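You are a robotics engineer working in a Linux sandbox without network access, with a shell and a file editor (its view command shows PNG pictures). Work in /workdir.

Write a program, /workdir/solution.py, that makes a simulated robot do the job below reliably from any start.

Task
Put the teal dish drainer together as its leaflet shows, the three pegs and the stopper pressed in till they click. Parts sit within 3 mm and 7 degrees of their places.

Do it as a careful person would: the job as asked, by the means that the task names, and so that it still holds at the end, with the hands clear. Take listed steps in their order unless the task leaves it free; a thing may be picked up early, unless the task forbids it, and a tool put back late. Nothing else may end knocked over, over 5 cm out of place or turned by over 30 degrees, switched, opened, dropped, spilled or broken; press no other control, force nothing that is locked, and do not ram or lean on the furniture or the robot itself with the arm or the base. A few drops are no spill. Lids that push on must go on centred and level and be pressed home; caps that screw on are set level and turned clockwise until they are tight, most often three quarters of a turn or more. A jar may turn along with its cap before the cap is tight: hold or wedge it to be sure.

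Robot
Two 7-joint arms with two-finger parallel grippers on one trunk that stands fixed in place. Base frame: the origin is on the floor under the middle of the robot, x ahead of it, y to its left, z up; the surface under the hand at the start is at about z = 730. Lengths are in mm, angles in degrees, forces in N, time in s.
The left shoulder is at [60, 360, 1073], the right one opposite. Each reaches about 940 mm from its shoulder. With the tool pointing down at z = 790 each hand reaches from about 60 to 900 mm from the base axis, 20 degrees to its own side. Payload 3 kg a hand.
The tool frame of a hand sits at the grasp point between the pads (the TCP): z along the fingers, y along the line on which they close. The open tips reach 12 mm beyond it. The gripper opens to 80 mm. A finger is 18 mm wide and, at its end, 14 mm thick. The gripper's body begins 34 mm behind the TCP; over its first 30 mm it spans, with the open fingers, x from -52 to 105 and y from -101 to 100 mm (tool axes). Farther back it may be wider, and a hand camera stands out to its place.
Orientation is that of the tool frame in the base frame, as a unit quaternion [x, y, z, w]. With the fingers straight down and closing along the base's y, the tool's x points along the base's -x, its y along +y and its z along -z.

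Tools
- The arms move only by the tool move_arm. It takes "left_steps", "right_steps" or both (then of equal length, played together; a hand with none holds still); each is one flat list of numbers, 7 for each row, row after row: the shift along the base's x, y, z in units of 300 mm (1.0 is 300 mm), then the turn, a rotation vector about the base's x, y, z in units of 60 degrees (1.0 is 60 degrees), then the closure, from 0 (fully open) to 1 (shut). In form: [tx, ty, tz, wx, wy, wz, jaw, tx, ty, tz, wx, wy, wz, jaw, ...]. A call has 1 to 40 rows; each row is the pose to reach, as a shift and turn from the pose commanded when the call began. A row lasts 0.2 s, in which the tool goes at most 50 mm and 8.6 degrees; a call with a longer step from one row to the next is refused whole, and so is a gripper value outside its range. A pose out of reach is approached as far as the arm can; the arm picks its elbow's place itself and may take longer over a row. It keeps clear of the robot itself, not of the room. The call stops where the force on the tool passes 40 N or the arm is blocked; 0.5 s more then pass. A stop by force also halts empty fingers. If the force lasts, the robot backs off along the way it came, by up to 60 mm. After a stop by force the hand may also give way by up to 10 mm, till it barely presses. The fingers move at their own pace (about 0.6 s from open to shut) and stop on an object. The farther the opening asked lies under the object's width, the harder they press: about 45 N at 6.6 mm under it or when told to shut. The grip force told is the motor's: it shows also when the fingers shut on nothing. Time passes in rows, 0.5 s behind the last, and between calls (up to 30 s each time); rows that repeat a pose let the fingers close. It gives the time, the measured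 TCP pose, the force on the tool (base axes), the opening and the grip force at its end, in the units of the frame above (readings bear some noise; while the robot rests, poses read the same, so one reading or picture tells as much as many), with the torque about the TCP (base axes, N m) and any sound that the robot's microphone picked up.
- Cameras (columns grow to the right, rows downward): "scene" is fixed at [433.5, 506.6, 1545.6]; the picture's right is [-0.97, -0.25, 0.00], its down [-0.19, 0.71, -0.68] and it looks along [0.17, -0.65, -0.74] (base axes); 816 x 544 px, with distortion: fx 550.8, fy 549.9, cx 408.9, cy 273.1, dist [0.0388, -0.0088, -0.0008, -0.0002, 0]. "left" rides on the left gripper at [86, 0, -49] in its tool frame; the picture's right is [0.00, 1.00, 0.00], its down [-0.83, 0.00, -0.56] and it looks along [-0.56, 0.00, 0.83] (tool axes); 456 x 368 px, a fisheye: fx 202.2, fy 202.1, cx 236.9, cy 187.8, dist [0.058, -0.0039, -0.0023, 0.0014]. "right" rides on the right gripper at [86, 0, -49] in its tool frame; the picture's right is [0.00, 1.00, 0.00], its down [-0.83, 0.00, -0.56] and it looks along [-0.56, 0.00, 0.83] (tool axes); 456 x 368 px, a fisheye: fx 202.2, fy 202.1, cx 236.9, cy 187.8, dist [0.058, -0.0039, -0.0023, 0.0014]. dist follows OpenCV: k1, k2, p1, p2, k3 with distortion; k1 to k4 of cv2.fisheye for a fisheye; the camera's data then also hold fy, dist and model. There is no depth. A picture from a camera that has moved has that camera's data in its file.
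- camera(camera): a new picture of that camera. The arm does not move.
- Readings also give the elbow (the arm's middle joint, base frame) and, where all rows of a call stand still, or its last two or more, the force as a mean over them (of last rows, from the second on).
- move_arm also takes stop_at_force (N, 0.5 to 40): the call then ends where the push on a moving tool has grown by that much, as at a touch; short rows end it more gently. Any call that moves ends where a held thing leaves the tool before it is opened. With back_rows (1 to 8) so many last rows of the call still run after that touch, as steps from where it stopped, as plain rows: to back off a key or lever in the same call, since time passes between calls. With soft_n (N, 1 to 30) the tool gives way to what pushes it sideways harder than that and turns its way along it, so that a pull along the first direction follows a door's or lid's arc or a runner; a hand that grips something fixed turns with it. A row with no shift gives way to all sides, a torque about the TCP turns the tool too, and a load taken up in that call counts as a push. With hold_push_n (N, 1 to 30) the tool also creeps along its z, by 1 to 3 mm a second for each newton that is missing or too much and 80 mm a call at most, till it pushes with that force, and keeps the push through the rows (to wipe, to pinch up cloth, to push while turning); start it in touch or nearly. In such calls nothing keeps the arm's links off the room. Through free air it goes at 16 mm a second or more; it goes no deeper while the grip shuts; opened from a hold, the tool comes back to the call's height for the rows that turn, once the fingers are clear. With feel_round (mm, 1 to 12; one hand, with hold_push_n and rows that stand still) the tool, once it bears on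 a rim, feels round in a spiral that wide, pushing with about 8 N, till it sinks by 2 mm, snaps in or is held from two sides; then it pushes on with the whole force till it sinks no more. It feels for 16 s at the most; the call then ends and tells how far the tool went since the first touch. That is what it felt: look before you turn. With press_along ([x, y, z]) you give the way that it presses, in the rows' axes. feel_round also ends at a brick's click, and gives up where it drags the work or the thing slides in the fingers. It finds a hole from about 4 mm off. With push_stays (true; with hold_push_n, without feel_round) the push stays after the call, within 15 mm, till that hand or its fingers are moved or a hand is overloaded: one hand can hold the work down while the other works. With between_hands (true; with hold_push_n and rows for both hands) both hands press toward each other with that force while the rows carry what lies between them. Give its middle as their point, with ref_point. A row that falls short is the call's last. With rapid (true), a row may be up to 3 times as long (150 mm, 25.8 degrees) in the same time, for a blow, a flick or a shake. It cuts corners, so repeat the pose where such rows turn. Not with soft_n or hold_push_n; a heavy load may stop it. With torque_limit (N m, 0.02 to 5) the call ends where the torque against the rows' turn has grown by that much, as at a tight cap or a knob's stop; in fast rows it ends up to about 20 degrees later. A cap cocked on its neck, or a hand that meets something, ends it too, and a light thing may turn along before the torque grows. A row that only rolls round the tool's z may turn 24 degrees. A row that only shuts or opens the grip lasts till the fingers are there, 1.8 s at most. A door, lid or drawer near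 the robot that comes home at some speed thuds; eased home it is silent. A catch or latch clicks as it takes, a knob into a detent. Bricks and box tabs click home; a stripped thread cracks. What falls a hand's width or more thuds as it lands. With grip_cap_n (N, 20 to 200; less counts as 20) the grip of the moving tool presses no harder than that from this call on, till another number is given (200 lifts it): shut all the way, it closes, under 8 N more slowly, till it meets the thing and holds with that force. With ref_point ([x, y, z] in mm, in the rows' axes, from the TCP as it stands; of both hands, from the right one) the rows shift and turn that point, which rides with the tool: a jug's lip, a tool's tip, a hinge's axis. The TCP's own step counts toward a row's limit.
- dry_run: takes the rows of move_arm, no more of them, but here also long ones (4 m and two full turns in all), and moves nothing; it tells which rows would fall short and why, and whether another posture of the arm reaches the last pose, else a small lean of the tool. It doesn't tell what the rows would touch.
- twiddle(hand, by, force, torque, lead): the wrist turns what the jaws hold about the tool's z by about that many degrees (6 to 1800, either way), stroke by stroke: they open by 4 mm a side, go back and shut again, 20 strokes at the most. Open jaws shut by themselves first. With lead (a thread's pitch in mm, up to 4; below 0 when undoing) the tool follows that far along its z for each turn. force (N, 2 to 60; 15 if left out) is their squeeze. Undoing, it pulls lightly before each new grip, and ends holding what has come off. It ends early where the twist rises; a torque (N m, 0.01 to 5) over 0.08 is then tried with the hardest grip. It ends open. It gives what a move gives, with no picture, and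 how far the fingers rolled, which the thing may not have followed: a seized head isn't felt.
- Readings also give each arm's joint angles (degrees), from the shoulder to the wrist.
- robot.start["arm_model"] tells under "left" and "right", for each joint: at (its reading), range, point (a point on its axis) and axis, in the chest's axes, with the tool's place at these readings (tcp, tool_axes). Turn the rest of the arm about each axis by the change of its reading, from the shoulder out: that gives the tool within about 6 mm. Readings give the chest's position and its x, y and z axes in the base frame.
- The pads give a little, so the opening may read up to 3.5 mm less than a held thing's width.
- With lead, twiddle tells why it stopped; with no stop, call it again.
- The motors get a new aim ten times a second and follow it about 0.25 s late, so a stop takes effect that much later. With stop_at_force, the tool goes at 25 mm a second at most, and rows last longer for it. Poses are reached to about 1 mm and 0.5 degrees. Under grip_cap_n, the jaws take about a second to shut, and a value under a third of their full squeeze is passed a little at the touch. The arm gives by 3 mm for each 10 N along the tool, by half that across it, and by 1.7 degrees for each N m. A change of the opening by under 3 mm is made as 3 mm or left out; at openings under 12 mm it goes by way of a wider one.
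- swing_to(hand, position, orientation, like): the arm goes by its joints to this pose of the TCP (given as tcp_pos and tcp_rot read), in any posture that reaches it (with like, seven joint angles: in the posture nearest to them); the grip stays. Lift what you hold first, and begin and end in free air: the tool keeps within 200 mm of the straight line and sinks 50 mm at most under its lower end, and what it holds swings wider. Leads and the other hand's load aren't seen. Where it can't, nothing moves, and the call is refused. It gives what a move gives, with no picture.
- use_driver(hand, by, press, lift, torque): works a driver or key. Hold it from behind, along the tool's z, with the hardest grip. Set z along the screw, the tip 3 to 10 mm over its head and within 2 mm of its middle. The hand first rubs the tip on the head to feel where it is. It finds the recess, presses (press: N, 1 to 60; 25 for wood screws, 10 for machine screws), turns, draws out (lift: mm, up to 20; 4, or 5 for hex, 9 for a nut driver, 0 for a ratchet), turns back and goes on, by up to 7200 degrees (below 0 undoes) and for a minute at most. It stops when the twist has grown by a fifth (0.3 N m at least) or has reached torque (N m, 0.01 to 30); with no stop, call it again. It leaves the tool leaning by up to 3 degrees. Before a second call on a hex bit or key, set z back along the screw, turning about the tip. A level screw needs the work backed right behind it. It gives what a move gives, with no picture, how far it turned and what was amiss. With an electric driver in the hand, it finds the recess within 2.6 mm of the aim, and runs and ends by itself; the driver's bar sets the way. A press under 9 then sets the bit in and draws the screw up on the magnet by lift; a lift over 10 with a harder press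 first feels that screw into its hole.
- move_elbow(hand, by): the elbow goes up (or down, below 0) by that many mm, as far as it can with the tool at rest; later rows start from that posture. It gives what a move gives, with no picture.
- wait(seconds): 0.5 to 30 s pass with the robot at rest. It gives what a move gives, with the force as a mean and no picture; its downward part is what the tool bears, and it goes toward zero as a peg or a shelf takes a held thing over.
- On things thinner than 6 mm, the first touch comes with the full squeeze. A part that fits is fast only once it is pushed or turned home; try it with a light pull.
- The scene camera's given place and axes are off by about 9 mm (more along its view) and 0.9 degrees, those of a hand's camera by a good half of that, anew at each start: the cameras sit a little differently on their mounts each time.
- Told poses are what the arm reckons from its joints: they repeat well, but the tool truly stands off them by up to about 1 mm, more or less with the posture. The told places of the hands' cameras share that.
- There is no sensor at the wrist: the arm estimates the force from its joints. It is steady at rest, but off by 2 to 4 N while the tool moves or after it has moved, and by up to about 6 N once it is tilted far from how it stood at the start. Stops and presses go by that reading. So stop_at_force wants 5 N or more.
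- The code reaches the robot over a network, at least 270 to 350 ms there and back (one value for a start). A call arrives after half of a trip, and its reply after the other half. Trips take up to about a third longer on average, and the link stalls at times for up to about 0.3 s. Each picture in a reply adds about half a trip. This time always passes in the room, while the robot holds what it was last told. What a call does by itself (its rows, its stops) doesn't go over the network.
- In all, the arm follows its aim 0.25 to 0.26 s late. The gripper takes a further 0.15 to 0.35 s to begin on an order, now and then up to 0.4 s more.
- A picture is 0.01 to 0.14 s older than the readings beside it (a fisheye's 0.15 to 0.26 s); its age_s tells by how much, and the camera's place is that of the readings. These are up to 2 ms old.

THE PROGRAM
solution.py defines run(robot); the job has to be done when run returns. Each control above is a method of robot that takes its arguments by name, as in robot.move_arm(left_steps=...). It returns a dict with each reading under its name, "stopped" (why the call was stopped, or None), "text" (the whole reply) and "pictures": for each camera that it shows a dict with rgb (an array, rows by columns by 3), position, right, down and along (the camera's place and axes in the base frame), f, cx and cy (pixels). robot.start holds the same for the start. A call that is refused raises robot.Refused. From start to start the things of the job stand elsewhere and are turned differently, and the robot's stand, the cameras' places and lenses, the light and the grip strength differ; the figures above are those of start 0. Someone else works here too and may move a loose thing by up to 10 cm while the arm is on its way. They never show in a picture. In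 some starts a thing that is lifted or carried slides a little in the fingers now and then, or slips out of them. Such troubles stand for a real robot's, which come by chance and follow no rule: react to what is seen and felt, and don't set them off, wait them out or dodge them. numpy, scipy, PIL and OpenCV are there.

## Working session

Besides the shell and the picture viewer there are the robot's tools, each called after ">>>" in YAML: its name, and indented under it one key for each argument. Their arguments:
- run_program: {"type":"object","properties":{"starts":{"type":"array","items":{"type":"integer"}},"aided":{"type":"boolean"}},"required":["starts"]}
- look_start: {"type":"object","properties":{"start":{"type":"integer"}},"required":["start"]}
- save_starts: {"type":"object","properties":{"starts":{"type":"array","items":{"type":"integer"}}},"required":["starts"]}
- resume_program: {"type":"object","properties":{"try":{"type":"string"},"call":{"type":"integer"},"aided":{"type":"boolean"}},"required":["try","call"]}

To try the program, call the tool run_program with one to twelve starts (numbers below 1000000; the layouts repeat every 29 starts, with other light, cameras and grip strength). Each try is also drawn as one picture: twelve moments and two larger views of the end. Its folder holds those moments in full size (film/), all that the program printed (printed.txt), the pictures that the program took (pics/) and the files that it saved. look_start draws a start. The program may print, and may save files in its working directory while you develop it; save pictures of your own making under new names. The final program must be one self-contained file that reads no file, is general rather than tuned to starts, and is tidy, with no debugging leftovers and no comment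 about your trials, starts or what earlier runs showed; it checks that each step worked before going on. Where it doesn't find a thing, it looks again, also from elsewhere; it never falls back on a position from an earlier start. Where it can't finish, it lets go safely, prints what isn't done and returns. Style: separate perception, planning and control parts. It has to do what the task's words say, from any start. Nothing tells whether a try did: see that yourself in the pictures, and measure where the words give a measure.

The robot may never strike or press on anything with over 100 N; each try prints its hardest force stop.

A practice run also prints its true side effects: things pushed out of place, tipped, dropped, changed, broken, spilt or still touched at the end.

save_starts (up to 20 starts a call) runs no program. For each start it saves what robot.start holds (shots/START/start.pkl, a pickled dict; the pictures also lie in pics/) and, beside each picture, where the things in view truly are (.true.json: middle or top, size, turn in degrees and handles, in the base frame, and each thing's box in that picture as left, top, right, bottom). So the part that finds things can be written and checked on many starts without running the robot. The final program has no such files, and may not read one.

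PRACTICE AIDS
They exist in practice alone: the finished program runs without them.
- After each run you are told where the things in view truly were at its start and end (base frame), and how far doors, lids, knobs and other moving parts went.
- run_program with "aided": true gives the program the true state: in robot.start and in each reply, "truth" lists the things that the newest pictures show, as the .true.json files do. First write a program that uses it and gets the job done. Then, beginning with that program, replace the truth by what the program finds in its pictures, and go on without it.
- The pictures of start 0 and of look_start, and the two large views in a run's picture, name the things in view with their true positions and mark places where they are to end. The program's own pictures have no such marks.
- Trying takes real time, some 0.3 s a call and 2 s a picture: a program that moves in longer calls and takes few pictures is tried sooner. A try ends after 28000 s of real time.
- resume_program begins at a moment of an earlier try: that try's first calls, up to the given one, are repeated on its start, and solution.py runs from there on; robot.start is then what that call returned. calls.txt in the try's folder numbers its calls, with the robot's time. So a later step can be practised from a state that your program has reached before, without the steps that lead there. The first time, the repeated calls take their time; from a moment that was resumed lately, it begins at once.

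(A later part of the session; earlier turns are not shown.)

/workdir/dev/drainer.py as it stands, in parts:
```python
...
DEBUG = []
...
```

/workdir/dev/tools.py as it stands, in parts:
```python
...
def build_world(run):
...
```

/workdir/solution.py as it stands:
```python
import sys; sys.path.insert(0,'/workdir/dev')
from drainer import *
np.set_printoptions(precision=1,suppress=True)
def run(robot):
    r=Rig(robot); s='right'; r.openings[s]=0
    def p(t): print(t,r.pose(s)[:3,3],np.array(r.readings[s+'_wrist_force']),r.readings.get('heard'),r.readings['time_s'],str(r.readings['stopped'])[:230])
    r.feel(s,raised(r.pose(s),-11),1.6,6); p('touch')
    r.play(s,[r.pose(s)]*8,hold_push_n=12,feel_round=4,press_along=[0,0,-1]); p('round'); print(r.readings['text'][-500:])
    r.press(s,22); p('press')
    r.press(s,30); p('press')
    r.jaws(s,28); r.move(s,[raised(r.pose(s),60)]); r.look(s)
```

```bash
cd /workdir && cat src/e_plan.py
```

```text
# ======================================================================================================
# Planning: reach, clearance, routes, grasps and viewpoints
# ======================================================================================================

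SIDES = {"left": 1, "right": -1}
SHOULDERS = {side: np.array([60.0, 360.0 * sign, 1073.0]) for side, sign in SIDES.items()}
UPPER_ARM, FOREARM, WRIST_OFFSET, TOOL_LENGTH = 326.0, 393.0, 88.0, 207.0
LONGEST_REACH = 712.0
ROLL_RANGE, ROLL_MIDDLE = 150.0, -45.0      # of the left hand's yaw against the arm's bearing
DOWN = turn("y", 180)
CAMERA = frame((86, 0, -49), np.array([[0, 1, 0], [-0.8277, 0, -0.5612], [-0.5612, 0, 0.8277]]).T)
MARGINS = (1, 2, 4, 8, 13)
SAG = 22.0                                  # room under a carried part, in case it slides in the fingers
ARM_GAP = 25.0
DRAG_OPENING = 56.0
EASY, AWKWARD = 5.0, 8.5                    # costs of a transfer


def other(side):
    return "left" if side == "right" else "right"


def tool_pose(position, yaw=0.0, lean=0.0):
    """The hand pointing down with its camera behind it; a lean swings the fingers forward."""
    return level(*position, yaw) @ turn("y", -lean) @ DOWN


def raised(pose, by):
    return shift(z=by) @ pose


def at_height(pose, z):
    return raised(pose, z - pose[2, 3])


def rest_pose(side):
    return tool_pose((450, 430 * SIDES[side], 1050))


def wrist_of(side, pose):
    """The wrist's centre, in the posture that brings it nearest to the shoulder."""
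    axis = pose[:3, 2]
    flange = pose[:3, 3] - TOOL_LENGTH * axis
    inward = SHOULDERS[side] - flange
    return flange + WRIST_OFFSET * unit(inward - (inward @ axis) * axis)


def heading(side, pose):
    """The hand's yaw, counted so that the last joint has no stop between two reachable headings."""
    x, y = (pose[:3, 3] - SHOULDERS[side])[:2]
    middle = np.degrees(np.arctan2(y, x)) + ROLL_MIDDLE * SIDES[side]
    upright = (pose @ DOWN)[:3, :3]
    yaw = np.degrees(np.arctan2(upright[1, 0] - upright[0, 1], upright[0, 0] + upright[1, 1]))
    return middle + wrap(yaw - middle), abs(wrap(yaw - middle))


def strain(side, pose):
    """How near the arm is to its limits: 0 at ease, up to 2 at the limits, infinite beyond them."""
    stretch = np.linalg.norm(wrist_of(side, pose) - SHOULDERS[side])
    if not 240 < stretch < LONGEST_REACH or (twist := heading(side, pose)[1]) > ROLL_RANGE:
        return np.inf
    return max(0, 1 - (LONGEST_REACH - stretch) / 40) + max(0, 1 - (ROLL_RANGE - twist) / 30)


def arm_spheres(side, pose):
    """Centres and radii of spheres that enclose the hand and the forearm."""
    hand = np.array([(0, -30, -15, 38), (0, 30, -15, 38), (95, 0, -65, 32), (-35, 0, -63, 28), (0, -50, -137, 58),
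                     (0, 50, -137, 58), (0, 0, -TOOL_LENGTH, 75)] + [(0, y, -73, 48) for y in (-70, -25, 25, 70)])
    wrist, shoulder = wrist_of(side, pose), SHOULDERS[side]
    length, line = np.linalg.norm(wrist - shoulder), unit(wrist - shoulder)
    along = min(UPPER_ARM, (length ** 2 + UPPER_ARM ** 2 - FOREARM ** 2) / (2 * length))
    elbow = shoulder + along * line + np.sqrt(UPPER_ARM ** 2 - along ** 2) * unit(UP - line[2] * line)
    return np.vstack([carry(pose, hand[:, :3]), np.linspace(wrist, elbow, 5)]), np.append(hand[:, 3], [75] * 5)


def arm_gap(spheres, others):
    distances = np.linalg.norm(spheres[0][:, None] - others[0], axis=2)
    return (distances - spheres[1][:, None] - others[1]).min()


@cache
def hand_points(opening):
    """Points on the fingers, and on the rest of the hand."""
    fingers, rest = hand_solids(opening)
    return np.vstack([Solid(corners).skin(2.5) for corners in fingers]), palm_points()


@cache
def palm_points():
    return np.vstack([Solid(corners).skin(7.0) for corners in hand_solids(0)[1]])


class Relief:
    """The height of everything on the table, in cells of a millimetre."""
    ORIGIN, SIZE = np.array([250, -750]), np.array([950, 1400])

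    def __init__(self, world, without=()):
        heights = np.zeros(self.SIZE, np.float32)
        clutter = np.kron(ndimage.maximum_filter(world.clutter, 5), np.ones((int(CELL), int(CELL))))
        x, y = (np.array([AREA_X[0], AREA_Y[0]]) - self.ORIGIN).astype(int)
        heights[x:x + clutter.shape[0], y:y + clutter.shape[1]] = clutter
        heights += TABLE
        for shape, pose in world.bodies(without):
            for solid in (solid.at(pose) for solid in shape.solids):
                low, high = self.cells(solid.corners.min(0)), self.cells(solid.corners.max(0))
                cells = grid(np.arange(low[0], high[0] + 1), np.arange(low[1], high[1] + 1))
                under, top = solid.span(cells + self.ORIGIN)
                np.maximum.at(heights, tuple(cells[top >= under].T), top[top >= under].astype(np.float32))
        self.grown = {}
        for smaller, margin in itertools.pairwise((0,) + MARGINS):
            disc = cv2.getStructuringElement(cv2.MORPH_ELLIPSE, (2 * (margin - smaller) + 1,) * 2)
            heights = self.grown[margin] = cv2.dilate(heights, disc)

    def cells(self, points):
        return np.clip(np.round(points[..., :2] - self.ORIGIN).astype(int), 0, self.SIZE - 1)

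    def room(self, points, headroom):
        """The widest of the margins that the points keep to all sides; 0 if they keep none."""
        cells, lowest = tuple(self.cells(points).T), points[:, 2] - headroom
        return next((margin for margin in MARGINS[::-1] if (lowest > self.grown[margin][cells]).all()), 0)

    def crowding(self, pose, opening):
        """A cost for how tightly the hand fits at a pose, and on the way straight down to it."""
        fingers, rest = hand_points(round(opening))
        finger_room = self.room(carry(pose, fingers), 1.0)
        palm_room = finger_room and self.room(carry(pose, rest), 4.0)
        return 3 / finger_room + 12 / palm_room if palm_room >= 4 else np.inf


def glide(side, start, goal, stride=45.0):
    """The poses on a straight move, a row apart, turning the way that the last joint allows."""
    yaws = heading(side, start)[0], heading(side, goal)[0]
    first, last = (turn("z", -yaw) @ pose for yaw, pose in zip(yaws, (start, goal)))
    swing = rotation_between(first, last)
    count = int(max(gap(start, goal) / stride, (abs(yaws[1] - yaws[0]) + np.linalg.norm(swing)) / 7.5)) + 1
    poses = []
    for share in np.arange(1, count + 1) / count:
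        pose = turn("z", np.interp(share, (0, 1), yaws)) @ turn(swing, share * np.linalg.norm(swing)) @ first
        poses.append(frame(start[:3, 3] + share * (goal - start)[:3, 3], pose[:3, :3]))
    return poses


def route(side, start, goal, relief, opening, other_arm, load=None):
    """Corners of a way that goes straight up from the start, across clear of everything, and straight down
    to the goal; None if there is none. `load` holds the points of a carried part, in the tool frame."""
    hand = np.vstack(hand_points(round(opening)))[::3]

    def free(corners):
        if not all(np.isfinite(strain(side, pose)) for pose in corners[1:]):
            return False
        for pose in [corners[0]] + [p for pair in itertools.pairwise(corners) for p in glide(side, *pair, 15)]:
            if relief.room(carry(pose, hand), 15) < 8 or arm_gap(arm_spheres(side, pose), other_arm) < ARM_GAP:
                return False
            if load is not None and relief.room(carry(pose, load), SAG) < 8:
                return False
            if np.linalg.norm(wrist_of(side, pose) - SHOULDERS[side]) > LONGEST_REACH + 3:
                return False
        return True

    def drawn_in(pose, by):
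        return frame(by * unit((SHOULDERS[side] - pose[:3, 3]) * [1, 1, 0])) @ pose

    ends = start[2, 3], goal[2, 3]
    for detour in (0, 80, 160):
        for z in np.arange(min(ends), max(*ends, 1010) + 20, 15):
            first, last = at_height(start, max(z, ends[0])), at_height(goal, max(z, ends[1]))
            corners = [first, drawn_in(first, detour), drawn_in(last, detour), last] if detour else [first, last]
            if free(corners):
                return corners + [goal]
    return None


@dataclass
class Transfer:
    """One way to take a part and to put it into a seat."""
    cost: float
    side: str
    part: Thing
    grip: np.ndarray        # the tool's pose in the part's frame
    opening: float
    goal: np.ndarray        # the part's place in its new host: the seat, or the seat turned round


@dataclass
class Drag:
    """One way to slide a rail over the table, under the fingertips."""
    cost: float
    side: str
    part: Thing
    touch: np.ndarray       # the tool's pose in the part's frame
    opening: float
    goal: np.ndarray


def grips(kind, leans):
    """The ways to hold a kind of part, each with a cost."""
    handling = kind.handling
    for spin, lean in grid(np.arange(0, 360, kind.period or 15), leans):
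        for (rank, height), offset in itertools.product(enumerate(handling.heights), handling.offsets):
            yield 0.5 * rank + abs(lean) / 12 + abs(offset) / 25, tool_pose((offset, 0, height), spin, lean)


class Judge:
    """Rates poses of the hands over one relief, and remembers its ratings."""

    def __init__(self, relief):
        self.relief, self.known = relief, {}

    def cost(self, side, pose, opening):
        key = side, opening, (pose.round(2) + 0.0).tobytes()
            cost = strain(side, pose)
            if np.isfinite(cost):
                cost += strain(side, raised(pose, 70)) + self.relief.crowding(pose, opening)
            self.known[key] = cost

    def takings(self, kind, pose, leans):
        """The feasible ways to take a part that stands at a pose: cost, side, grip and opening."""
        for (cost, grip), side in itertools.product(grips(kind, leans), SIDES):
            tool = pose @ grip
            if np.isinf(strain(side, tool)):
                continue
            crowding, opening = min((self.cost(side, tool, opening) + 0.6 * rank, opening)
                                    for rank, opening in enumerate(kind.handling.openings))
            if np.isfinite(crowding):
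                yield cost + crowding + max(0, -tool[1, 3] * SIDES[side]) / 100, side, grip, opening

    def setting(self, side, kind, grip, seat, yaw_before):
        """The best turn about its z axis for a held part to go into a seat: the cost, and that turn."""
        ways = []
        for spin in np.arange(0, 360, 180 if kind.period else 15):
            tool = seat @ turn("z", spin) @ grip
            cost = self.cost(side, tool, kind.handling.width + 1)
            ways.append((cost + abs(heading(side, tool)[0] - yaw_before) / 150 if np.isfinite(cost) else cost, spin))
        return min(ways)


def transfers(world, parts, host, seat):
    """The ways to bring one of the parts into a seat: easy upright ones first, then the others by their cost."""
    judge, found = Judge(Relief(world)), []
    for leans, limit in (((0,), EASY), ((-10, 10, -20, 20, -30, 30), np.inf)):
        for part in parts:
            for cost, side, grip, opening in judge.takings(part.kind, part.pose, leans):
                more, spin = judge.setting(side, part.kind, grip, host.pose @ seat, heading(side, part.pose @ grip)[0])
                found.append(Transfer(cost + more, side, part, grip, opening, seat @ turn("z", spin)))
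        found.sort(key=lambda transfer: transfer.cost)
        while found and found[0].cost < limit:
            yield found.pop(0)


def slide(start, goal, stride):
    """The level poses on a straight slide from one to another."""
    yaw = wrap(yaw_of(goal) - yaw_of(start))
    count = int((gap(start, goal) + 1.5 * abs(yaw)) / stride) + 1
    return [frame(share * (goal - start)[:3, 3]) @ start @ turn("z", share * yaw)
            for share in np.arange(1, count + 1) / count]


def touches(pose, turning):
    """The ways to set the fingertips on a rail that lies at a pose: cost, side, the tool's pose in the
    rail's frame, and opening. Open fingers in line with the rail can turn it; shut ones reach farther."""
    ways = [(abs(lean) / 25 + abs(offset) / 25, side, offset, spin, lean, DRAG_OPENING)
            for side, offset, spin, lean in itertools.product(SIDES, (0, -30, 30), (-90, 90), range(-35, 36, 7))]
    for side, offset, askew in itertools.product(() if turning else SIDES, (0, -35, 35, -65, 65), (0, -25, 25)):
        x, y = carry(inverse(pose), SHOULDERS[side])[:2]
        spin = np.degrees(np.arctan2(-y, offset - x)) + askew
        ways += [(1 + abs(lean) / 25 + abs(offset) / 40 + abs(askew) / 50, side, offset, spin + 180 * (lean < 0), lean, 0)
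                 for lean in (14, 26, -14, -26, -35, -43)]
    for cost, side, offset, spin, lean, opening in sorted(ways):
        tip = shift(-9 * np.sign(lean), 0, -12)
        yield cost, side, tool_pose((offset, 0, RAIL_HEIGHT), spin, lean) @ tip, opening


class Dragging:
    """Plans how to slide a rail to where a hand can take it easily."""
    STEP, TURN, FARTHEST = 20.0, 15.0, 7.0
    MOVES = [(x, y, 0) for x in (-1, 0, 1) for y in (-1, 0, 1) if x or y] + [(0, 0, -1), (0, 0, 1)]

    def __init__(self, world, rail):
        self.rail, self.judge = rail, Judge(Relief(world, [rail]))
        self.foot = RAIL.shape.skin[RAIL.shape.skin[:, 2] < 0.1] + 3 * UP

    def pose(self, node):
        return shift(self.STEP * node[0], self.STEP * node[1]) @ self.rail.pose @ turn("z", self.TURN * node[2])

    def room(self, pose):
        on_table = 380 < pose[0, 3] < 950 and abs(pose[1, 3]) < 420
        return self.judge.relief.room(carry(pose, self.foot), 0) if on_table else 0

    def stretch(self, start, goal):
        """The ways to make one straight slide."""
        way = slide(start, goal, 14)
        if min(map(self.room, way)) >= min(4, max(1, self.room(start))):
            for cost, side, touch, opening in touches(start, abs(wrap(yaw_of(goal) - yaw_of(start))) > 1):
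                costs = (self.judge.cost(side, pose @ touch, opening) for pose in [start] + way[::-1])
                if all(map(np.isfinite, costs)):
                    yield Drag(cost + self.judge.cost(side, start @ touch, opening), side, self.rail, touch, opening, goal)

    def search(self):
        """The cheapest way over a lattice of poses: its cost, and its poses after the first."""
        best, frontier, done = (np.inf, []), [(0, [(0, 0, 0)])], set()
        while frontier and frontier[0][0] < min(self.FARTHEST, best[0] - 3):
            cost, nodes = heapq.heappop(frontier)
            pose = self.pose(nodes[-1])
            if nodes[-1] in done or len(nodes) > 1 and not any(self.stretch(self.pose(nodes[-2]), pose)):
                continue
            done.add(nodes[-1])
            ease = min((way[0] for way in self.judge.takings(RAIL, pose, (0,))), default=np.inf)
            if len(nodes) > 1 and cost + 2 * ease < best[0] and self.room(pose) >= 8:
                best = cost + 2 * ease, [self.pose(node) for node in nodes[1:]]
            for move in self.MOVES:
                price = 0.3 * np.hypot(*move[:2]) + 0.6 * abs(move[2]) + 1 / max(self.room(pose), 1)
                heapq.heappush(frontier, (cost + price, nodes + [tuple(np.add(nodes[-1], move))]))
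        return best


def drags(world, rails):
    """The ways to make the first stretch of the easiest slide of one of the rails, the best first."""
    planners = [Dragging(world, rail) for rail in rails]
    (_, poses), planner = min(((planner.search(), planner) for planner in planners), key=lambda pair: pair[0][0])
    for goal in poses[::-1]:
        ways = sorted(planner.stretch(planner.rail.pose, goal), key=lambda drag: drag.cost)
        if ways:
            return ways
    return []


def aimed(target, yaw, lean, distance, below_axis=0.0):
    """The tool's pose at which its camera has the target that far off, some degrees under its axis."""
    camera = tool_pose((0, 0, 0), yaw, lean) @ CAMERA
    sight = (camera @ turn("x", -below_axis))[:3, 2]
    return tool_pose(np.asarray(target) - distance * sight - camera[:3, 3], yaw, lean)


def viewpoints(side, kind, pose, holder, world, relief):
    """Poses from which a hand's camera sees a part from the side while the other hand, at the pose
    `holder`, holds it. The best come first."""
    middle = carry(pose, (0, 0, 0.4 * kind.shape.corners[:, 2].max()))
    blockers = [(hand_shape(round(kind.handling.width)), holder)] + world.bodies()
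    other_arm, found = arm_spheres(other(side), holder), []
    for yaw, (lean, below_axis), distance in itertools.product(range(0, 360, 15), ((8, -12), (25, -2)), (270, 320, 380)):
        tool = aimed(middle, yaw, lean, distance, below_axis)
        cost = strain(side, tool)
        if np.isinf(cost) or arm_gap(arm_spheres(side, tool), other_arm) < ARM_GAP + 10:
            continue
        if relief.room(carry(tool, np.vstack(hand_points(80))), 20) == MARGINS[-1]:
            eye = (tool @ CAMERA)[:3, 3]
            points = carry(pose, kind.shape.shown(carry(inverse(pose), eye))[:, :3])
            seen = 1 - hidden(eye, points, blockers, 1).mean()
            sideways = min(0.85, abs(unit((eye - middle)[:2]) @ holder[:2, 1]))
            found.append((cost + distance / 100 - 4 * seen - 3 * sideways, tool))
    return [tool for _, tool in sorted(found, key=lambda pair: pair[0])]
```

```bash
cd /workdir && cat src/f_rig.py src/g_job.py
```

```text
# ======================================================================================================
# Control: the arms, grippers and cameras
# ======================================================================================================

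REST_JOINTS = (-5, -26, -5, 148, 0, 58, -8)


class Trouble(Exception):
    """Something is not as it was expected to be."""


class Rig:
    """The robot, commanded in poses. Each move starts from the pose that the arm tells, so that what it
    fell short by before is made good."""

    def __init__(self, robot):
        self.robot, self.readings = robot, robot.start
        self.mounts = {side: Estimate(np.eye(4), 6, 0.6) for side in SIDES}
        self.openings = {side: self.width(side) for side in SIDES}
        self.heard = ""

    def pose(self, side):
        return frame(self.readings[f"{side}_tcp_pos"], Rotation.from_quat(self.readings[f"{side}_tcp_rot"]).as_matrix())

    def width(self, side):
        return self.readings[f"{side}_grip_width"]

    def spheres(self, side):
        return arm_spheres(side, self.pose(side))

    def look(self, side):
        picture = self.robot.camera(camera=side)["pictures"][side]
        hands = [(hand_shape(round(self.width(hand)), hand == side), self.pose(hand)) for hand in SIDES]
        return View(picture, self.mounts[side], hands)

    def rows(self, side, poses):
        here, jaw = self.pose(side), np.clip(1 - self.openings[side] / 80, 0, 1)
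        rows = [[*(pose - here)[:3, 3] / 300, *rotation_between(here, pose) / 60, jaw] for pose in poses]
        return {f"{side}_steps": [float(value) for row in rows for value in row]}

    def play(self, side, poses, **options):
        """Runs through the poses, one a row. Tells why the arm was stopped, if it was."""
        for start in range(0, len(poses), 22):
            self.readings = self.robot.move_arm(**self.rows(side, poses[start:start + 22]), **options)
            self.heard += str(self.readings.get("heard") or "")
            if self.readings["stopped"]:
                return self.readings["stopped"]
        return None

    def path(self, side, corners, stride):
        """The rows along straight moves from corner to corner, with a pause at each."""
        poses = []
        for start, goal in itertools.pairwise([self.pose(side)] + list(corners)):
            if gap(start, goal) > 0.01 or not poses:
                poses += glide(side, start, goal, stride) + [goal]
        return poses

    def move(self, side, corners, stride=42.0):
        """Moves through free air."""
        stopped = self.play(side, self.path(side, corners, stride))
        if not stopped and 2 < gap(self.pose(side), corners[-1]) < 15:
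            stopped = self.play(side, self.path(side, corners[-1:], stride))
        if stopped or gap(self.pose(side), corners[-1]) > 6:
            raise Trouble(f"the {side} arm did not get through: {stopped or 'it fell short'}")

    def feel(self, side, goal, stride=5.0, force=7.0):
        """Moves slowly toward a pose. Tells whether the tool met something before it."""
        start = self.pose(side)
        lined_up = at_height(goal, start[2, 3]) if gap(at_height(goal, start[2, 3]), start) < 3 else start
        return bool(self.play(side, glide(side, lined_up, goal, stride) + [goal], stop_at_force=force))

    def press(self, side, force, poses=None):
        """Pushes straight down with a force, where the tool is or along some poses."""
        return self.play(side, poses or [self.pose(side)] * 8, hold_push_n=force, press_along=[0, 0, -1])

    def jaws(self, side, opening):
        """Opens to a width, or shuts with full force at 0."""
        if opening != self.openings[side]:
            self.openings[side] = opening
            self.play(side, [self.pose(side)] * 5)

    def straighten(self, side):
        """Brings the elbow of a resting arm back on top; it wanders as the arm works."""
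        if np.abs(np.subtract(self.readings[f"{side}_joint angles"], REST_JOINTS)).max() > 30:
            pose = rest_pose(side)
            self.readings = self.robot.swing_to(hand=side, position=pose[:3, 3].tolist(), like=list(REST_JOINTS),
                                                orientation=Rotation.from_matrix(pose[:3, :3]).as_quat().tolist())

    def reaches(self, side, poses):
        """Asks the robot whether the arm could go through the poses."""
        picked = [poses[k] for k in np.unique(np.linspace(0, len(poses) - 1, 40).round().astype(int))]
        try:
            return "every row is in reach" in self.robot.dry_run(**self.rows(side, picked))["text"]
        except self.robot.Refused:
            return False


# ======================================================================================================
# Control: the job
# ======================================================================================================

OVERVIEW = ((520, 180, 970), (600, 400, 970), (770, 330, 960), (780, 70, 950))
AROUND_BASE = ((65, 10, 220), (0, 25, 260), (0, -20, 200), (-75, 10, 220), (-150, 0, 220))    # yaw, lean, distance
LOWEST_LOOK = 880.0
HOVER = 12.0
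PROBES = ((0, 0), (0, 0), (0, 0.8), (0, -0.8), (0.9, 0), (-0.9, 0), (1, 1.3), (-1, -1.3), (-1, 1.3), (1, -1.3))
TRIES = 4


@dataclass
class Load:
    """A part in a hand, and where it came from."""
    side: str
    part: Thing
    grip: np.ndarray
    origin: Thing


class Assembly:
    def __init__(self, robot):
        self.rig, self.world, self.load = Rig(robot), World(), None

    # ---- Looking round

    def tour(self, stations):
        """Takes a picture at each of the poses that `stations` gives for a side, with one hand after the other."""
        views = []
        for side in SIDES:
            self.rig.jaws(side, 80)
            for pose in stations(side):
                if np.isfinite(strain(side, pose)):
                    self.rig.move(side, [pose])
                    views.append(self.rig.look(side))
            self.rig.move(side, [rest_pose(side)])
            self.rig.straighten(side)
        return views

    def survey(self):
        """Looks at the whole table and finds out anew where everything is."""
        world = self.world
        for side in SIDES:
            self.rest(side)
        views = self.tour(lambda side: [tool_pose((x, y * SIDES[side], z)) for x, y, z in OVERVIEW])
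        guess = Chart(views).guesses(BASE.shape, BASE.cues, (0, 180), 1)[0]

        def around_base(side):
            poses = [aimed(guess[:3, 3], yaw * SIDES[side], lean, distance) for yaw, lean, distance in AROUND_BASE]
            return [at_height(pose, max(pose[2, 3], LOWEST_LOOK)) for pose in poses]

        views += self.tour(around_base)
        if not world.things:
            pose, borne = calibrate(views, guess)
            DEBUG.append(("calibrate", np.round(borne, 2), pose))
            if min(borne, default=0) < BASE.sure:
                self.rig.mounts = {side: Estimate(np.eye(4), 6, 0.6) for side in SIDES}
                raise Trouble("the pictures of the base do not agree")
            world.things.append(Thing(BASE, pose))
            world.stock()
        chart = Chart(views)
        for thing in [thing for thing in world.things if thing.host is None and thing.kind is not LEAFLET]:
            if not world.locate(thing, chart) and not world.riders(thing):
                thing.place = NOWHERE
        if not world.all(LEAFLET):
            world.locate_leaflet(chart)
        world.measure_clutter(views)

    # ---- Moving about

    def way(self, side, start, goal, relief, opening, load=None):
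        points = carry(inverse(load.grip), load.part.kind.shape.skin) if load else None
        return route(side, start, goal, relief, opening, self.rig.spheres(other(side)), points)

    def travel(self, side, goal):
        """Takes a hand up, across and down to a pose, clear of everything. Gives the last stretch unmade."""
        load = self.load if self.load and self.load.side == side else None
        corners = self.way(side, self.rig.pose(side), goal, Relief(self.world), self.rig.width(side), load)
        if corners is None:
            raise Trouble(f"the {side} hand has no free way")
        self.rig.move(side, corners[:-1], 30 if load else 42)

    def rest(self, side):
        here = self.rig.pose(side)
        if gap(here, rest_pose(side)) > 5:
            corners = self.world.things and self.way(side, here, rest_pose(side), Relief(self.world), self.rig.width(side))
            self.rig.move(side, corners or [at_height(here, max(here[2, 3], LOWEST_LOOK + 30)), rest_pose(side)])
        self.rig.straighten(side)

    def descend(self, side, goal, what):
        if gap(self.rig.pose(side), goal) > 1 and self.rig.feel(side, goal):
            raise Trouble(f"the {side} hand met something on its way down to the {what}")

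    def come_over(self, side, part, tool, opening):
        """Brings a hand over a part, looks whether it is still there, and comes down to the pose `tool` in its frame."""
        rig = self.rig
        top = carry(part.pose, part.kind.shape.corners)[:, 2].max()
        rig.openings[side] = opening
        self.travel(side, at_height(part.pose @ tool, top + 50))
        self.descend(side, at_height(part.pose @ tool, top + 50), part.kind.name)
        if not self.world.track(part.root, [rig.look(side)]):
            raise Trouble(f"the {part.kind.name} is not where it was")
        rig.move(side, [at_height(part.pose @ tool, top + 22)], 15)

    # ---- Taking and setting down

    def holds(self):
        return abs(self.rig.width(self.load.side) - self.load.part.kind.handling.width + 0.8) < 1.9

    def take(self, transfer):
        side, part, rig = transfer.side, transfer.part, self.rig
        self.come_over(side, part, transfer.grip, transfer.opening)
        self.descend(side, part.pose @ transfer.grip, part.kind.name)
        rig.jaws(side, 0)
        self.load = Load(side, part, transfer.grip, copy.copy(part))
        if not self.holds():
            self.load = None
            rig.jaws(side, transfer.opening)
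            raise Trouble(f"the fingers did not close on the {part.kind.name}")
        self.load.grip = self.world.gripped_pose(part, rig.pose(side), rig.look(side))
        part.host, part.place = None, NOWHERE
        rig.move(side, [raised(rig.pose(side), 26)], 7)

    def post_observer(self, pose):
        """Brings the free hand to where it sees the held part, at a pose, from the side. Tells whether it did."""
        side, relief = other(self.load.side), Relief(self.world)
        kind, holder = self.load.part.kind, pose @ self.load.grip
        self.rig.openings[side] = 80
        for goal in viewpoints(side, kind, pose, holder, self.world, relief)[:8]:
            corners = self.way(side, self.rig.pose(side), goal, relief, 80)
            if corners and self.rig.reaches(side, self.rig.path(side, corners, 42)):
                self.rig.move(side, corners)
                return True
        return False

    def measure(self, host, observed):
        """Measures the held part and what it is to go into, in the same pictures."""
        load, world, rig = self.load, self.world, self.rig
        if not self.holds():
            raise Trouble(f"the {load.part.kind.name} slipped out of the fingers")
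        tool = rig.pose(load.side)
        views = [rig.look(side) for side in (load.side, other(load.side))[:1 + observed]]
        held = [(load.part.kind.shape, tool @ inverse(load.grip))]
        if host and not world.track(host.root, views, blockers=held):
            raise Trouble(f"the {host.root.kind.name} is not where it was")
        if host:
            world.register(host, views, held)
        grip, borne = world.held_pose(load.part, load.grip, tool, views)
        if borne > 0.3:
            load.grip = grip

    def set_down(self, host, goal, entry, observe=True):
        """Brings the held part to its place `goal` in a host, or on the table, and feels it in."""
        load, rig = self.load, self.rig
        side, name = load.side, load.part.kind.name

        def tool_at(height, probe=(0, 0)):
            return raised(host.pose @ goal if host else goal, height) @ shift(*probe) @ load.grip

        def height_left():
            return rig.pose(side)[2, 3] - tool_at(0)[2, 3]

        self.travel(side, tool_at(entry + HOVER))
        if rig.feel(side, tool_at(entry + HOVER)):
            rig.move(side, [raised(rig.pose(side), HOVER)], 7)
        observed = observe and self.post_observer(rig.pose(side) @ inverse(load.grip))
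        for probe in PROBES:
            self.measure(host, observed)
            for height in (entry + 7, entry + 2.5):
                rig.move(side, [tool_at(height, probe)], 6)
            if not rig.feel(side, tool_at(max(entry - 9, -2), probe), 1.6, 6) and entry > 7:
                rig.feel(side, tool_at(-2, probe), 2.0 if entry < 20 else 4.0, 8)
            DEBUG.append(("touch", (round(height_left(), 1), (rig.pose(side) - tool_at(0, probe))[:2, 3].round(1)), np.eye(4)))
            if height_left() < max(entry - 2.5, 3) or load.part.kind.handling.clicks and height_left() < entry - 0.8:
                rig.press(side, 10)
                if height_left() < 3:
                    return
            rig.move(side, [raised(rig.pose(side), entry + HOVER - height_left())], 7)
        raise Trouble(f"the {name} does not go in")

    def click_in(self):
        """Presses the held part home. Tells whether it clicked."""
        for force in (20, 30, 30):
            if "snap" not in self.rig.heard:
                self.rig.press(self.load.side, force)
        return "snap" in self.rig.heard

    def let_go(self, host, place):
        load, rig = self.load, self.rig
        rig.jaws(load.side, load.part.kind.handling.release)
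        load.part.host, load.part.place, self.load = host, place, None
        top = carry(load.part.pose, load.part.kind.shape.corners)[:, 2].max()
        rig.move(load.side, [at_height(rig.pose(load.side), top + 20), at_height(rig.pose(load.side), top + 65)], 12)

    def drag(self, plan):
        rig, side, rail = self.rig, plan.side, plan.part
        self.come_over(side, rail, plan.touch, plan.opening)
        if not rig.feel(side, raised(rail.pose @ plan.touch, -4), 2, 5) or gap(rig.pose(side), rail.pose @ plan.touch) > 3:
            raise Trouble("the fingertips did not land on the rail")
        rig.press(side, 8)
        stopped = rig.press(side, 8, [pose @ plan.touch for pose in slide(rail.pose, plan.goal, 7) + [plan.goal] * 2])
        rail.place = plan.goal
        rig.move(side, [raised(rig.pose(side), 50)], 12)
        if stopped or not self.world.track(rail, [rig.look(side)], 14):
            raise Trouble("the rail did not follow the fingers")

    # ---- The steps

    def choose(self, options, host):
        """The first of the transfers that the arm can carry out from where it is."""
        for transfer in itertools.islice(options, 25):
            side, part = transfer.side, transfer.part
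            taking, setting = part.pose @ transfer.grip, host.pose @ transfer.goal @ transfer.grip
            there = self.way(side, self.rig.pose(side), taking, Relief(self.world), transfer.opening)
            back = there and self.way(side, taking, setting, Relief(self.world, [part]), part.kind.handling.width,
                                      Load(side, part, transfer.grip, part))
            if back and self.rig.reaches(side, self.rig.path(side, there + back, 42)):
                return transfer
        return None

    def bring_nearer(self, rails):
        """Slides one of the rails to where it is easier to take. Tells whether it did."""
        for plan in drags(self.world, rails)[:10]:
            start = plan.part.pose @ plan.touch
            there = self.way(plan.side, self.rig.pose(plan.side), start, Relief(self.world), plan.opening)
            if there and self.rig.reaches(plan.side, self.rig.path(plan.side, there + [plan.goal @ plan.touch], 42)):
                DEBUG.append(("plan", ("DRAG", plan.side, round(plan.cost, 1), plan.opening, plan.goal[:2, 3].round()), plan.touch))
                self.drag(plan)
                self.rest(plan.side)
                return True
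        return False

    def build_in(self, kind, host, seat):
        world, rig = self.world, self.rig
        parts = [part for part in world.all(kind) if part.seat is None and part.pose[2, 3]]
        if not parts:
            raise Trouble(f"no {kind.name} is to be seen")
        transfer = self.choose(transfers(world, parts, host, seat), host)
        for _ in range(5 * (kind is RAIL)):
            if transfer and transfer.cost < AWKWARD or not self.bring_nearer(parts):
                break
            transfer = self.choose(transfers(world, parts, host, seat), host)
        if transfer is None:
            raise Trouble(f"no hand can get at the {kind.name}")
        DEBUG.append(("plan", (kind.name, transfer.side, round(transfer.cost, 1)), transfer.grip))
        self.take(transfer)
        rig.heard = ""
        self.set_down(host, transfer.goal, kind.handling.entry)
        if kind.handling.clicks and not self.click_in():
            raise Trouble(f"the {kind.name} did not click")
        part = transfer.part
        self.let_go(host, transfer.goal)
        views = [rig.look(transfer.side)]
        world.track(host.root, views)
        place, borne = world.refit(part, views)
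        DEBUG.append(("placed", round(borne, 2), inverse(transfer.goal) @ place))
        part.seat = seat
        if kind is CUP:
            part.place = place
        self.rest(other(transfer.side))
        self.rest(transfer.side)

    def recover(self):
        """Puts back what a hand still holds, and looks at everything again."""
        load = self.load
        if load and self.holds():
            self.rest(other(load.side))
            self.set_down(load.origin.host, load.origin.place, 18 if load.origin.host else 0, False)
            self.let_go(load.origin.host, load.origin.place)
        self.load = None
        self.survey()

    def run(self):
        self.survey()
        for kind, host_kind, seats in STEPS:
            if kind is DIVIDER:
                seats = sorted(seats, key=lambda seat: -(self.world.base.pose @ seat)[1, 3])
            for seat in seats:
                for _ in range(2):
                    try:
                        self.build_in(kind, self.world.all(host_kind)[0], seat)
                        break
                    except Trouble as trouble:
                        print("Trouble:", trouble)
                        self.recover()
                else:
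                    return
        for side in SIDES:
            self.rest(side)


def run(robot):
    Assembly(robot).run()
```

```bash
cd /workdir && cat build.py dev/harness.py dev/sol_dev.py dev/summ.py dev/calls.py dev/tr.py dev/pm.py dev/t_world.py
```

```text
import glob,sys
txt=''.join(open(f).read() for f in sorted(glob.glob('/workdir/src/*.py')))
open('/workdir/dev/drainer.py','w').write(txt.rstrip()+'\n')
if 'final' in sys.argv: open('/workdir/solution.py','w').write(txt.rstrip()+'\n')
"""dev wrapper: records all replies (for offline replay) and prints DEBUG entries to dbg.txt"""
import sys,pickle,traceback,time,glob,resource; sys.path.insert(0,'/workdir/dev')
import numpy as np, cv2, drainer
cv2.setNumThreads(1)
np.set_printoptions(precision=1,suppress=True,linewidth=200)
class Log(list):
    def __init__(s,out): s.out=out; s.n=0; s.t=0
    def append(s,e):
        p=e[2]; r=np.degrees(cv2.Rodrigues(p[:3,:3].copy())[0].ravel())
        if e[0] in('plan','held'): r=np.degrees(cv2.Rodrigues((p@drainer.DOWN)[:3,:3].copy())[0].ravel())
        s.say(f'{e[0]} {e[1]} '+('' if e[0]=='touch' else f'{p[:3,3]} {r}'))
    def say(s,t): print(f'{s.n:4} {s.t:5.0f}s {t}'.replace('np.float64','').replace('np.int64',''),file=s.out,flush=True)
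class Rec:
    def __init__(s,robot,log): s.r=robot; s.start=robot.start; s.Refused=robot.Refused; s.f=open('rec.pkl','wb'); s.log=log; pickle.dump(('start',{},dict(robot.start,pictures=None)),s.f)
    def __getattr__(s,name):
        def call(**kw):
            s.log.n+=1; snapshot(s.log.n)
            try: o=getattr(s.r,name)(**kw)
            except s.Refused as e: pickle.dump((name,kw,str(e)),s.f); s.log.say(f'REFUSED {name} {e}'); raise
            k=dict(o); k['pictures']={c:dict(p,rgb=cv2.imencode('.png',p['rgb'])[1]) for c,p in (o.get('pictures') or {}).items()}
            pickle.dump((name,kw,k),s.f); s.f.flush(); note(s.log,name,kw,o); return o
        return call
def note(log,name,kw,o):
    log.t=o.get('time_s',log.t)
    if o.get('heard'): log.say('heard '+str(o['heard']))
    if o.get('stopped') and 'as much as was asked' not in o['stopped']: log.say('STOP '+o['stopped'][:150])
    if name=='dry_run' and 'every row is in' not in o['text']: log.say('DRY '+o['text'][:200])
ASM=[]; SN=[]
def snapshot(n):
    if not ASM: return
    A=ASM[0]; W=A.world; T=W.things; l=A.load
    if not SN: SN.extend([open('snap.pkl','wb'),None])
    c=W.clutter.astype(np.uint16); same=SN[1] is not None and (c==SN[1]).all(); SN[1]=c
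    pickle.dump(dict(n=n,things=[(t.kind.name,t.place,T.index(t.host) if t.host else None,t.seat) for t in T],clutter=None if same else c,
        mounts={h:m.pose for h,m in A.rig.mounts.items()},load=l and (l.side,T.index(l.part),l.grip)),SN[0]); SN[0].flush()
def run(robot):
    init=drainer.Assembly.__init__
    def init2(s,r): init(s,r); ASM.append(s)
    drainer.Assembly.__init__=init2
    log=drainer.DEBUG=Log(open('dbg.txt','w'))
    def pr(*a): print(f'{log.n} {log.t:.0f}s',*a); log.say('PRINT '+' '.join(map(str,a)))
    drainer.print=pr
    try: drainer.run(Rec(robot,log))
    except Exception: log.say(traceback.format_exc()); print(traceback.format_exc()[-500:])
    log.say(f'cpu {time.process_time():.0f} mem {resource.getrusage(0).ru_maxrss//1024}')
class Done(BaseException): pass
def records(run):
    f=open(run+'/rec.pkl','rb')
    while True:
        try: yield pickle.load(f)
        except EOFError: return
class Replay:
    class Refused(Exception): pass
    def __init__(s,run,log,until=1e9): s.L=list(records(run)); s.start=s.L[0][2]; s.log=log; s.until=until
    def __getattr__(s,name):
        def call(**kw):
            s.log.n+=1
            if s.log.n>=len(s.L) or s.log.n>s.until: raise Done()
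            n,k,o=s.L[s.log.n]
            if n!=name: print('DIVERGED',s.log.n,n,name); raise Done()
            if isinstance(o,str): raise s.Refused(o)
            o=dict(o,pictures={c:dict(p,rgb=cv2.imdecode(p['rgb'],1)) for c,p in o['pictures'].items()}); note(s.log,name,kw,o); return o
        return call
def replay(run,until=1e9,out=sys.stdout):
    log=drainer.DEBUG=Log(out); A=drainer.Assembly(Replay(run,log,until))
    try: A.run()
    except Done: pass
    return A
import os, sys
os.environ['OMP_NUM_THREADS'] = os.environ['OPENBLAS_NUM_THREADS'] = '1'
sys.path.insert(0, '/workdir/dev')
from harness import run
import sys,re,glob
for d in sorted(glob.glob(f'/workdir/runs/{sys.argv[1]}_start*')):
    if len(sys.argv)>2 and d.split('start')[1] not in sys.argv[2:]: continue
    out=''; A=None; L=open(d+'/dbg.txt').read().split('\n')
    for l in L:
        m=re.match(r' *(\d+) +(\d+)s (.*)',l)
        if not m: continue
        n,t,r=m.groups()
        if r.startswith('plan'):
            k=re.findall(r"'(.*?)', '(.*?)', \((.*?)\)",r)[0]; out+=f' |{n} {k[0][:3]} {k[1][0]}{k[2]}'
        elif r.startswith('touch'): out+=' t'+re.findall(r'\(\((.*?)\)',r)[0]
        elif r.startswith('dheld'):
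            s=float(r.split()[1])
            if A is None: A=s
            else:
                if s-A>.08: out+=f' SLID@{n}({A},{r[6:]})'
                elif A<.55 and 'sto' not in out[-30:]: out+=f' weak{A}'
                A=None
        elif r.startswith('placed'):
            v=[float(x) for x in re.findall(r'-?\d+\.\d*',r)]
            if v[0]<.6 or max(map(abs,v[1:3]))>1.5 or abs(v[3])>2 or max(map(abs,v[4:]))>2: out+=' '+re.sub(' +',' ',r)
        elif r.startswith('track'):
            s=float(re.findall(r'\d\.\d+',r)[0]); v=[float(x) for x in re.findall(r'-?\d+\.\d*',r)][1:]
            if s<.55 or max(map(abs,v[:2]))>2: out+=f' @{n}'+re.sub(' +',' ',r[5:r.index(']')+1])
        elif r.startswith(('PRINT','STOP','REFUSED','Traceback','cpu','NOTE')): out+=f' @{n} '+r[:90]
        elif r.startswith('heard') and 'snap' not in r: out+=f' @{n} '+r
    print(d.split('/')[-1],out,'\n')
import sys; from harness import *
run,a,b=sys.argv[1],int(sys.argv[2]),int(sys.argv[3])
for i,(n,k,o) in enumerate(records('runs/'+run)):
    if a<=i<=b and n!='camera':
        if isinstance(o,str): print(i,n,o); continue
        s=[x for x in k if x.endswith('_steps')]
        if n=='dry_run' or not s: print(i,n,o['text'][:100]); continue
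        h=s[0][:-6]; r=np.array(k[s[0]]).reshape(-1,7)
        print(i,h,len(r),'last',r[-1,:3]*300,r[-1,3:6]*60,round(80*(1-r[-1,6])),{x:v for x,v in k.items() if x not in s and x!='press_along'},'->',np.array(o[h+'_tcp_pos']),'F',np.array(o[h+'_wrist_force']),'w',o[h+'_grip_width'],o.get('heard') or '',(o['stopped'] or '')[:60])
import sys; from harness import *
import glob
run,name,a,b=sys.argv[1],sys.argv[2],int(sys.argv[3]),int(sys.argv[4]); last=None
for i,(n,k,o) in enumerate(records(glob.glob('runs/'+run+'*')[0])):
    if a<=i<=b and not isinstance(o,str) and o.get('truth') and n in('camera','start'):
        t=[(x['centre'],x['yaw'],x['tilt']) for x in o['truth'] if name in x['name']]
        if t and t!=last: print(i,k.get('camera'),t); last=t
"""post-mortem: state and views at any call of a recorded run"""
from tools import *
import harness, drainer, glob
class PM:
    def __init__(s,run):
        s.run=run=glob.glob('/workdir/runs/'+run+'*')[0]; s.L=list(harness.records(run)); s.S={}; f=open(run+'/snap.pkl','rb'); c=None
        while True:
            try: d=pickle.load(f)
            except EOFError: break
            c=d['clutter']=c if d['clutter'] is None else d['clutter']; s.S[d['n']]=d
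        drainer.DEBUG=harness.Log(sys.stdout)
    def world(s,n):
        """world and load as they were just before call n"""
        d=s.S[min(n,max(s.S))]; W=World(); W.clutter=d['clutter'].astype(float); W.things=[Thing(KINDS[k],p.copy(),None,seat) for k,p,h,seat in d['things']]
        for t,e in zip(W.things,d['things']): t.host=None if e[2] is None else W.things[e[2]]
        l=d['load']; return W,l and (l[0],W.things[l[1]],l[2])
    def state(s,n):
        while isinstance(s.L[n][2],str) or s.L[n][0] in('dry_run','camera'): n-=1
        return s.L[n][2]
    def tool(s,n,h): return toolpose(s.state(n),h)
    def view(s,n):
        name,kw,o=s.L[n]; h=kw['camera']; p=o['pictures'][h]; st=s.state(n)
        v=View(dict(p,rgb=cv2.imdecode(p['rgb'],1)),Estimate(s.S[max(s.S)]['mounts'][h]),[(hand_shape(round(st[k+'_grip_width']),k==h),toolpose(st,k)) for k in SIDES]); v.side=h; return v
    def looks(s,a=0,b=1e9): return [i for i,r in enumerate(s.L) if r[0]=='camera' and a<=i<=b]
    def overlay(s,n,sc=4,what='load',at=None,pad=40):
        v=s.view(n); m=n+1
        while m<len(s.L) and s.L[m][0]=='camera': m+=1
        W,l=s.world(at or m); S=[]; held=[(l[1].kind.shape,s.tool(n,l[0])@inverse(l[2]))] if l else []
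        if l: S.append(Sighting(v,held[0][0],Estimate(held[0][1]),W.bodies(),hand_margin=.7))
        if what=='load' and l:
            q=(S[0].project()[0]+.5)*sc if len(S[0].points) else np.array([[200*sc,200*sc]])
        S+=[Sighting(v,t.kind.shape,Estimate(t.pose),W.bodies([t])+held) for t in W.things if t.pose[2,3]]
        im=show(v,S,sc,False)[::-1,::-1]
        if what!='all':
            if not(what=='load' and l): q=np.vstack([(v.project(carry(t.pose,t.kind.shape.corners))+.5)*sc for t in W.things if t.kind.name==what and t.pose[2,3]])
            a=np.maximum(q.min(0)-pad,0).astype(int); b=(q.max(0)+pad).astype(int); im=im[a[1]:b[1],a[0]:b[0]]
        im=im[::-1,::-1].copy(); cv2.putText(im,f'{n}{v.side[0]}',(2,14),0,.5,(0,255,255),1); return im
if __name__=='__main__':
    P=PM(sys.argv[1]); what,sc=sys.argv[2],float(sys.argv[3]); ns=[]
    for a in sys.argv[4:]: ns+=P.looks(*map(int,a.split('-'))) if '-' in a else [int(a)]
    cv2.imwrite('/workdir/v/pm.png',tile([P.overlay(n,sc,what) for n in ns],1400))
from tools import *
for s in map(int,sys.argv[1:]):
    t0=time.time(); W,T,b=build_world(f'runs/008_start{s}'); dump_world(W,f'worlds/{s%29}.pkl')
    tb=[t for t in T if t['name']=='drainer base'][0]
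    print(s,round(gap(W.base.pose,tpose(tb)),1),round(wrap(yaw_of(W.base.pose)-tb['yaw']),1),round(min(b),2),DEBUG[-1][1],DEBUG[-1][2][:3,3],[t['centre'] for t in T if 'leaf' in t['name']],round(time.time()-t0))
```

```bash
cd /workdir && cat dev/tools.py && python3 build.py && cat > /tmp/t20.py <<'E'
from tools import *
import drainer
for s in map(int,sys.argv[1:]):
    t0=time.time(); n0=len(DEBUG); W,T,b=build_world(f'runs/008_start{s}')
    print(s,[(e[0][:7],e[1]) for e in DEBUG[n0:] if e[0] in('stopper','cutlery cup','brush pot','peg block')],round(time.time()-t0))
E
(./py /tmp/t20.py 100 101 102 103 104 > /tmp/a.txt & ./py /tmp/t20.py 105 106 107 108 109 > /tmp/b.txt; wait; cat /tmp/a.txt /tmp/b.txt) | sed 's/np.float64//g'
```

```text
import sys,pickle,time; sys.path.insert(0,'/workdir/dev')
from drainer import *
np.set_printoptions(precision=2,suppress=True,linewidth=160)
def toolpose(st,h): return frame(st[h+'_tcp_pos'],Rotation.from_quat(st[h+'_tcp_rot']).as_matrix())
def survey(run):
    L=pickle.load(open(run+'/log.pkl','rb')); M={h:Estimate(np.eye(4),5,.6) for h in('left','right')}; V=[]; th={}
    for l in L:
        for t in l['truth'] or []: th[(t['name'],tuple(t['centre']))]=t
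        if l['cam']=='scene': continue
        h=l['cam']; v=View(l['pic'],M[h],[(hand_shape(round(l["state"][h+"_grip_width"]),True),toolpose(l['state'],h))]); v.tag=l['tag']; v.side=h; V.append(v)
    return V,M,list(th.values())
def tpose(t): return level(t['centre'][0],t['centre'][1],t['foot_top_z'][0],t['yaw'])
def show(view,sightings=(),sc=3,crop=True,pad=30):
    im=view.picture['rgb'][:,:,::-1].astype(float); im=(255*(im/np.percentile(im,99.8)).clip(0,1)**.8).astype(np.uint8)
    im=cv2.resize(im,None,fx=sc,fy=sc,interpolation=cv2.INTER_CUBIC); Q=[]
    for s in sightings:
        s.select()
        if not len(s.points): continue
        s.match(2.5); q=(s.project()[0]+.5)*sc-.5; Q.append(q)
        for u,w,o in zip(q,s.weights,s.offsets): cv2.circle(im,(int(u[0]*8),int(u[1]*8)),8,(0,255,0) if w>.1 and abs(o)<.8 else (0,0,255),-1,cv2.LINE_AA,3)
    if crop and Q:
        q=np.vstack(Q); a=np.maximum(q.min(0)-pad,0).astype(int); b=(q.max(0)+pad).astype(int); im=im[a[1]:b[1],a[0]:b[0]]
    return im[::-1,::-1].copy()
def tile(ims,W=1600):
    rows=[];cur=[];x=0
    for im in ims:
        if x+im.shape[1]>W and cur: rows.append(cur);cur=[];x=0
        cur.append(im[:,:W]);x+=im.shape[1]
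    rows.append(cur); out=[]
    for r in rows:
        h=max(i.shape[0] for i in r); o=np.zeros((h,W,3),np.uint8); x=0
        for i in r: o[:i.shape[0],x:x+i.shape[1]]=i; x+=i.shape[1]
        out.append(o)
    return np.vstack(out)
def calibrated(run):
    V,M,T=survey(run)
    tb=[t for t in T if t['name']=='drainer base'][0]
    B=Estimate(tpose(tb),(20,20,2),(.05,.05,10))
    fit([Sighting(v,BASE_OUTLINE,B,hand_margin=8) for v in V],(20,12,8,4),'teal')
    for v in V: v.slack=Estimate(np.eye(4),.3,.05)
    fit([Sighting(v,BASE.shape,B) for v in V],(3,2,1.5,1.5))
    for v in V: v.slack=Estimate(v.slack.pose)
    for h in M: M[h].spread[:]=1e-7; M[h].moved[:]=0
    return V,M,T,B
def ortho(v,pose,xs,ys,z,res=.25):
    X=np.arange(xs[0],xs[1],res);Y=np.arange(ys[1],ys[0],-res)
    P=np.dstack([*np.meshgrid(X,Y),np.full((len(Y),len(X)),z)])
    im=look_up(v.picture['rgb'].astype(np.float32),v.project(carry(pose,P)),cv2.INTER_CUBIC)
    return (255*(im/np.percentile(im,99.8)).clip(0,1)**.8).astype(np.uint8)[:,:,::-1].copy()
def build_world(run):
    V,M,T=survey(run); W=World()
    g=Chart([v for v in V if v.tag=='over']).guesses(BASE.shape,BASE.cues,(0,180),1)[0]
    p,b=calibrate(V,g); W.things.append(Thing(BASE,p)); ch=Chart(V)
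    for k in LOOSE_KINDS:
        for _ in range(k.count):
            t=Thing(k,level(0,0,0)); W.things+=[t]+[Thing(a,p,t) for a,p in k.riders]; W.locate(t,ch)
    W.locate_leaflet(ch); W.measure_clutter(V)
    return W,T,b
def dump_world(W,f): pickle.dump(([(t.kind.name,t.place,W.things.index(t.host) if t.host else None) for t in W.things],W.clutter),open(f,'wb'))
KINDS={k.name:k for k in list(globals().values()) if isinstance(k,Kind)}
def load_world(f):
    L,c=pickle.load(open(f,'rb')); W=World(); W.clutter=c
    W.things=[Thing(KINDS[n],p) for n,p,h in L]
    for t,(n,p,h) in zip(W.things,L): t.host=None if h is None else W.things[h]
    return W
100 [('cutlery', [0.72, 0.39, 0.32, 0.35, 0.29]), ('brush p', [0.76, 0.34, 0.23, 0.2, 0.35]), ('peg blo', [0.79, 0.54, 0.55, 0.18, 0.29]), ('stopper', [0.77, 0.38, 0.34, 0.29, 0.37])] 21
101 [('cutlery', [0.69, 0.39, 0.21, 0.16, 0.33]), ('brush p', [0.62, 0.33, 0.27, 0.34, 0.32]), ('peg blo', [0.83, 0.58, 0.55, 0.25, 0.27]), ('stopper', [0.78, 0.44, 0.45, 0.4, 0.37])] 22
102 [('cutlery', [0.73, 0.35, 0.38, 0.32, 0.33]), ('brush p', [0.64, 0.28, 0.3, 0.33, 0.35]), ('peg blo', [0.8, 0.57, 0.56, 0.22, 0.46]), ('stopper', [0.83, 0.46, 0.28, 0.42, 0.48])] 20
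103 [('cutlery', [0.72, 0.38, 0.41, 0.22, 0.3]), ('brush p', [0.68, 0.28, 0.29, 0.29, 0.37]), ('peg blo', [0.85, 0.61, 0.6, 0.22, 0.29]), ('stopper', [0.82, 0.45, 0.43, 0.35, 0.36])] 20
104 [('cutlery', [0.7, 0.33, 0.32, 0.25, 0.37]), ('brush p', [0.62, 0.31, 0.28, 0.29, 0.31]), ('peg blo', [0.83, 0.54, 0.58, 0.24, 0.24]), ('stopper', [0.74, 0.37, 0.36, 0.38, 0.32])] 21
105 [('cutlery', [0.66, 0.27, 0.22, 0.26, 0.25]), ('brush p', [0.65, 0.35, 0.29, 0.37, 0.25]), ('peg blo', [0.79, 0.57, 0.5, 0.29, 0.28]), ('stopper', [0.71, 0.4, 0.35, 0.33, 0.38])] 22
106 [('cutlery', [0.68, 0.33, 0.34, 0.39, 0.34]), ('brush p', [0.72, 0.33, 0.24, 0.35, 0.34]), ('peg blo', [0.83, 0.57, 0.61, 0.28, 0.21]), ('stopper', [0.78, 0.42, 0.3, 0.29, 0.45])] 21
107 [('cutlery', [0.7, 0.36, 0.39, 0.3, 0.34]), ('brush p', [0.74, 0.3, 0.32, 0.35, 0.35]), ('peg blo', [0.85, 0.59, 0.62, 0.24, 0.22]), ('stopper', [0.82, 0.44, 0.3, 0.4, 0.5])] 21
108 [('cutlery', [0.69, 0.31, 0.29, 0.28, 0.29]), ('brush p', [0.67, 0.29, 0.28, 0.34, 0.34]), ('peg blo', [0.84, 0.55, 0.59, 0.26, 0.24]), ('stopper', [0.78, 0.4, 0.33, 0.32, 0.52])] 21
109 [('cutlery', [0.59, 0.36, 0.36, 0.37, 0.31]), ('brush p', [0.66, 0.3, 0.35, 0.3, 0.24]), ('peg blo', [0.82, 0.54, 0.54, 0.17, 0.21]), ('stopper', [0.74, 0.37, 0.28, 0.4, 0.37])] 20
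```

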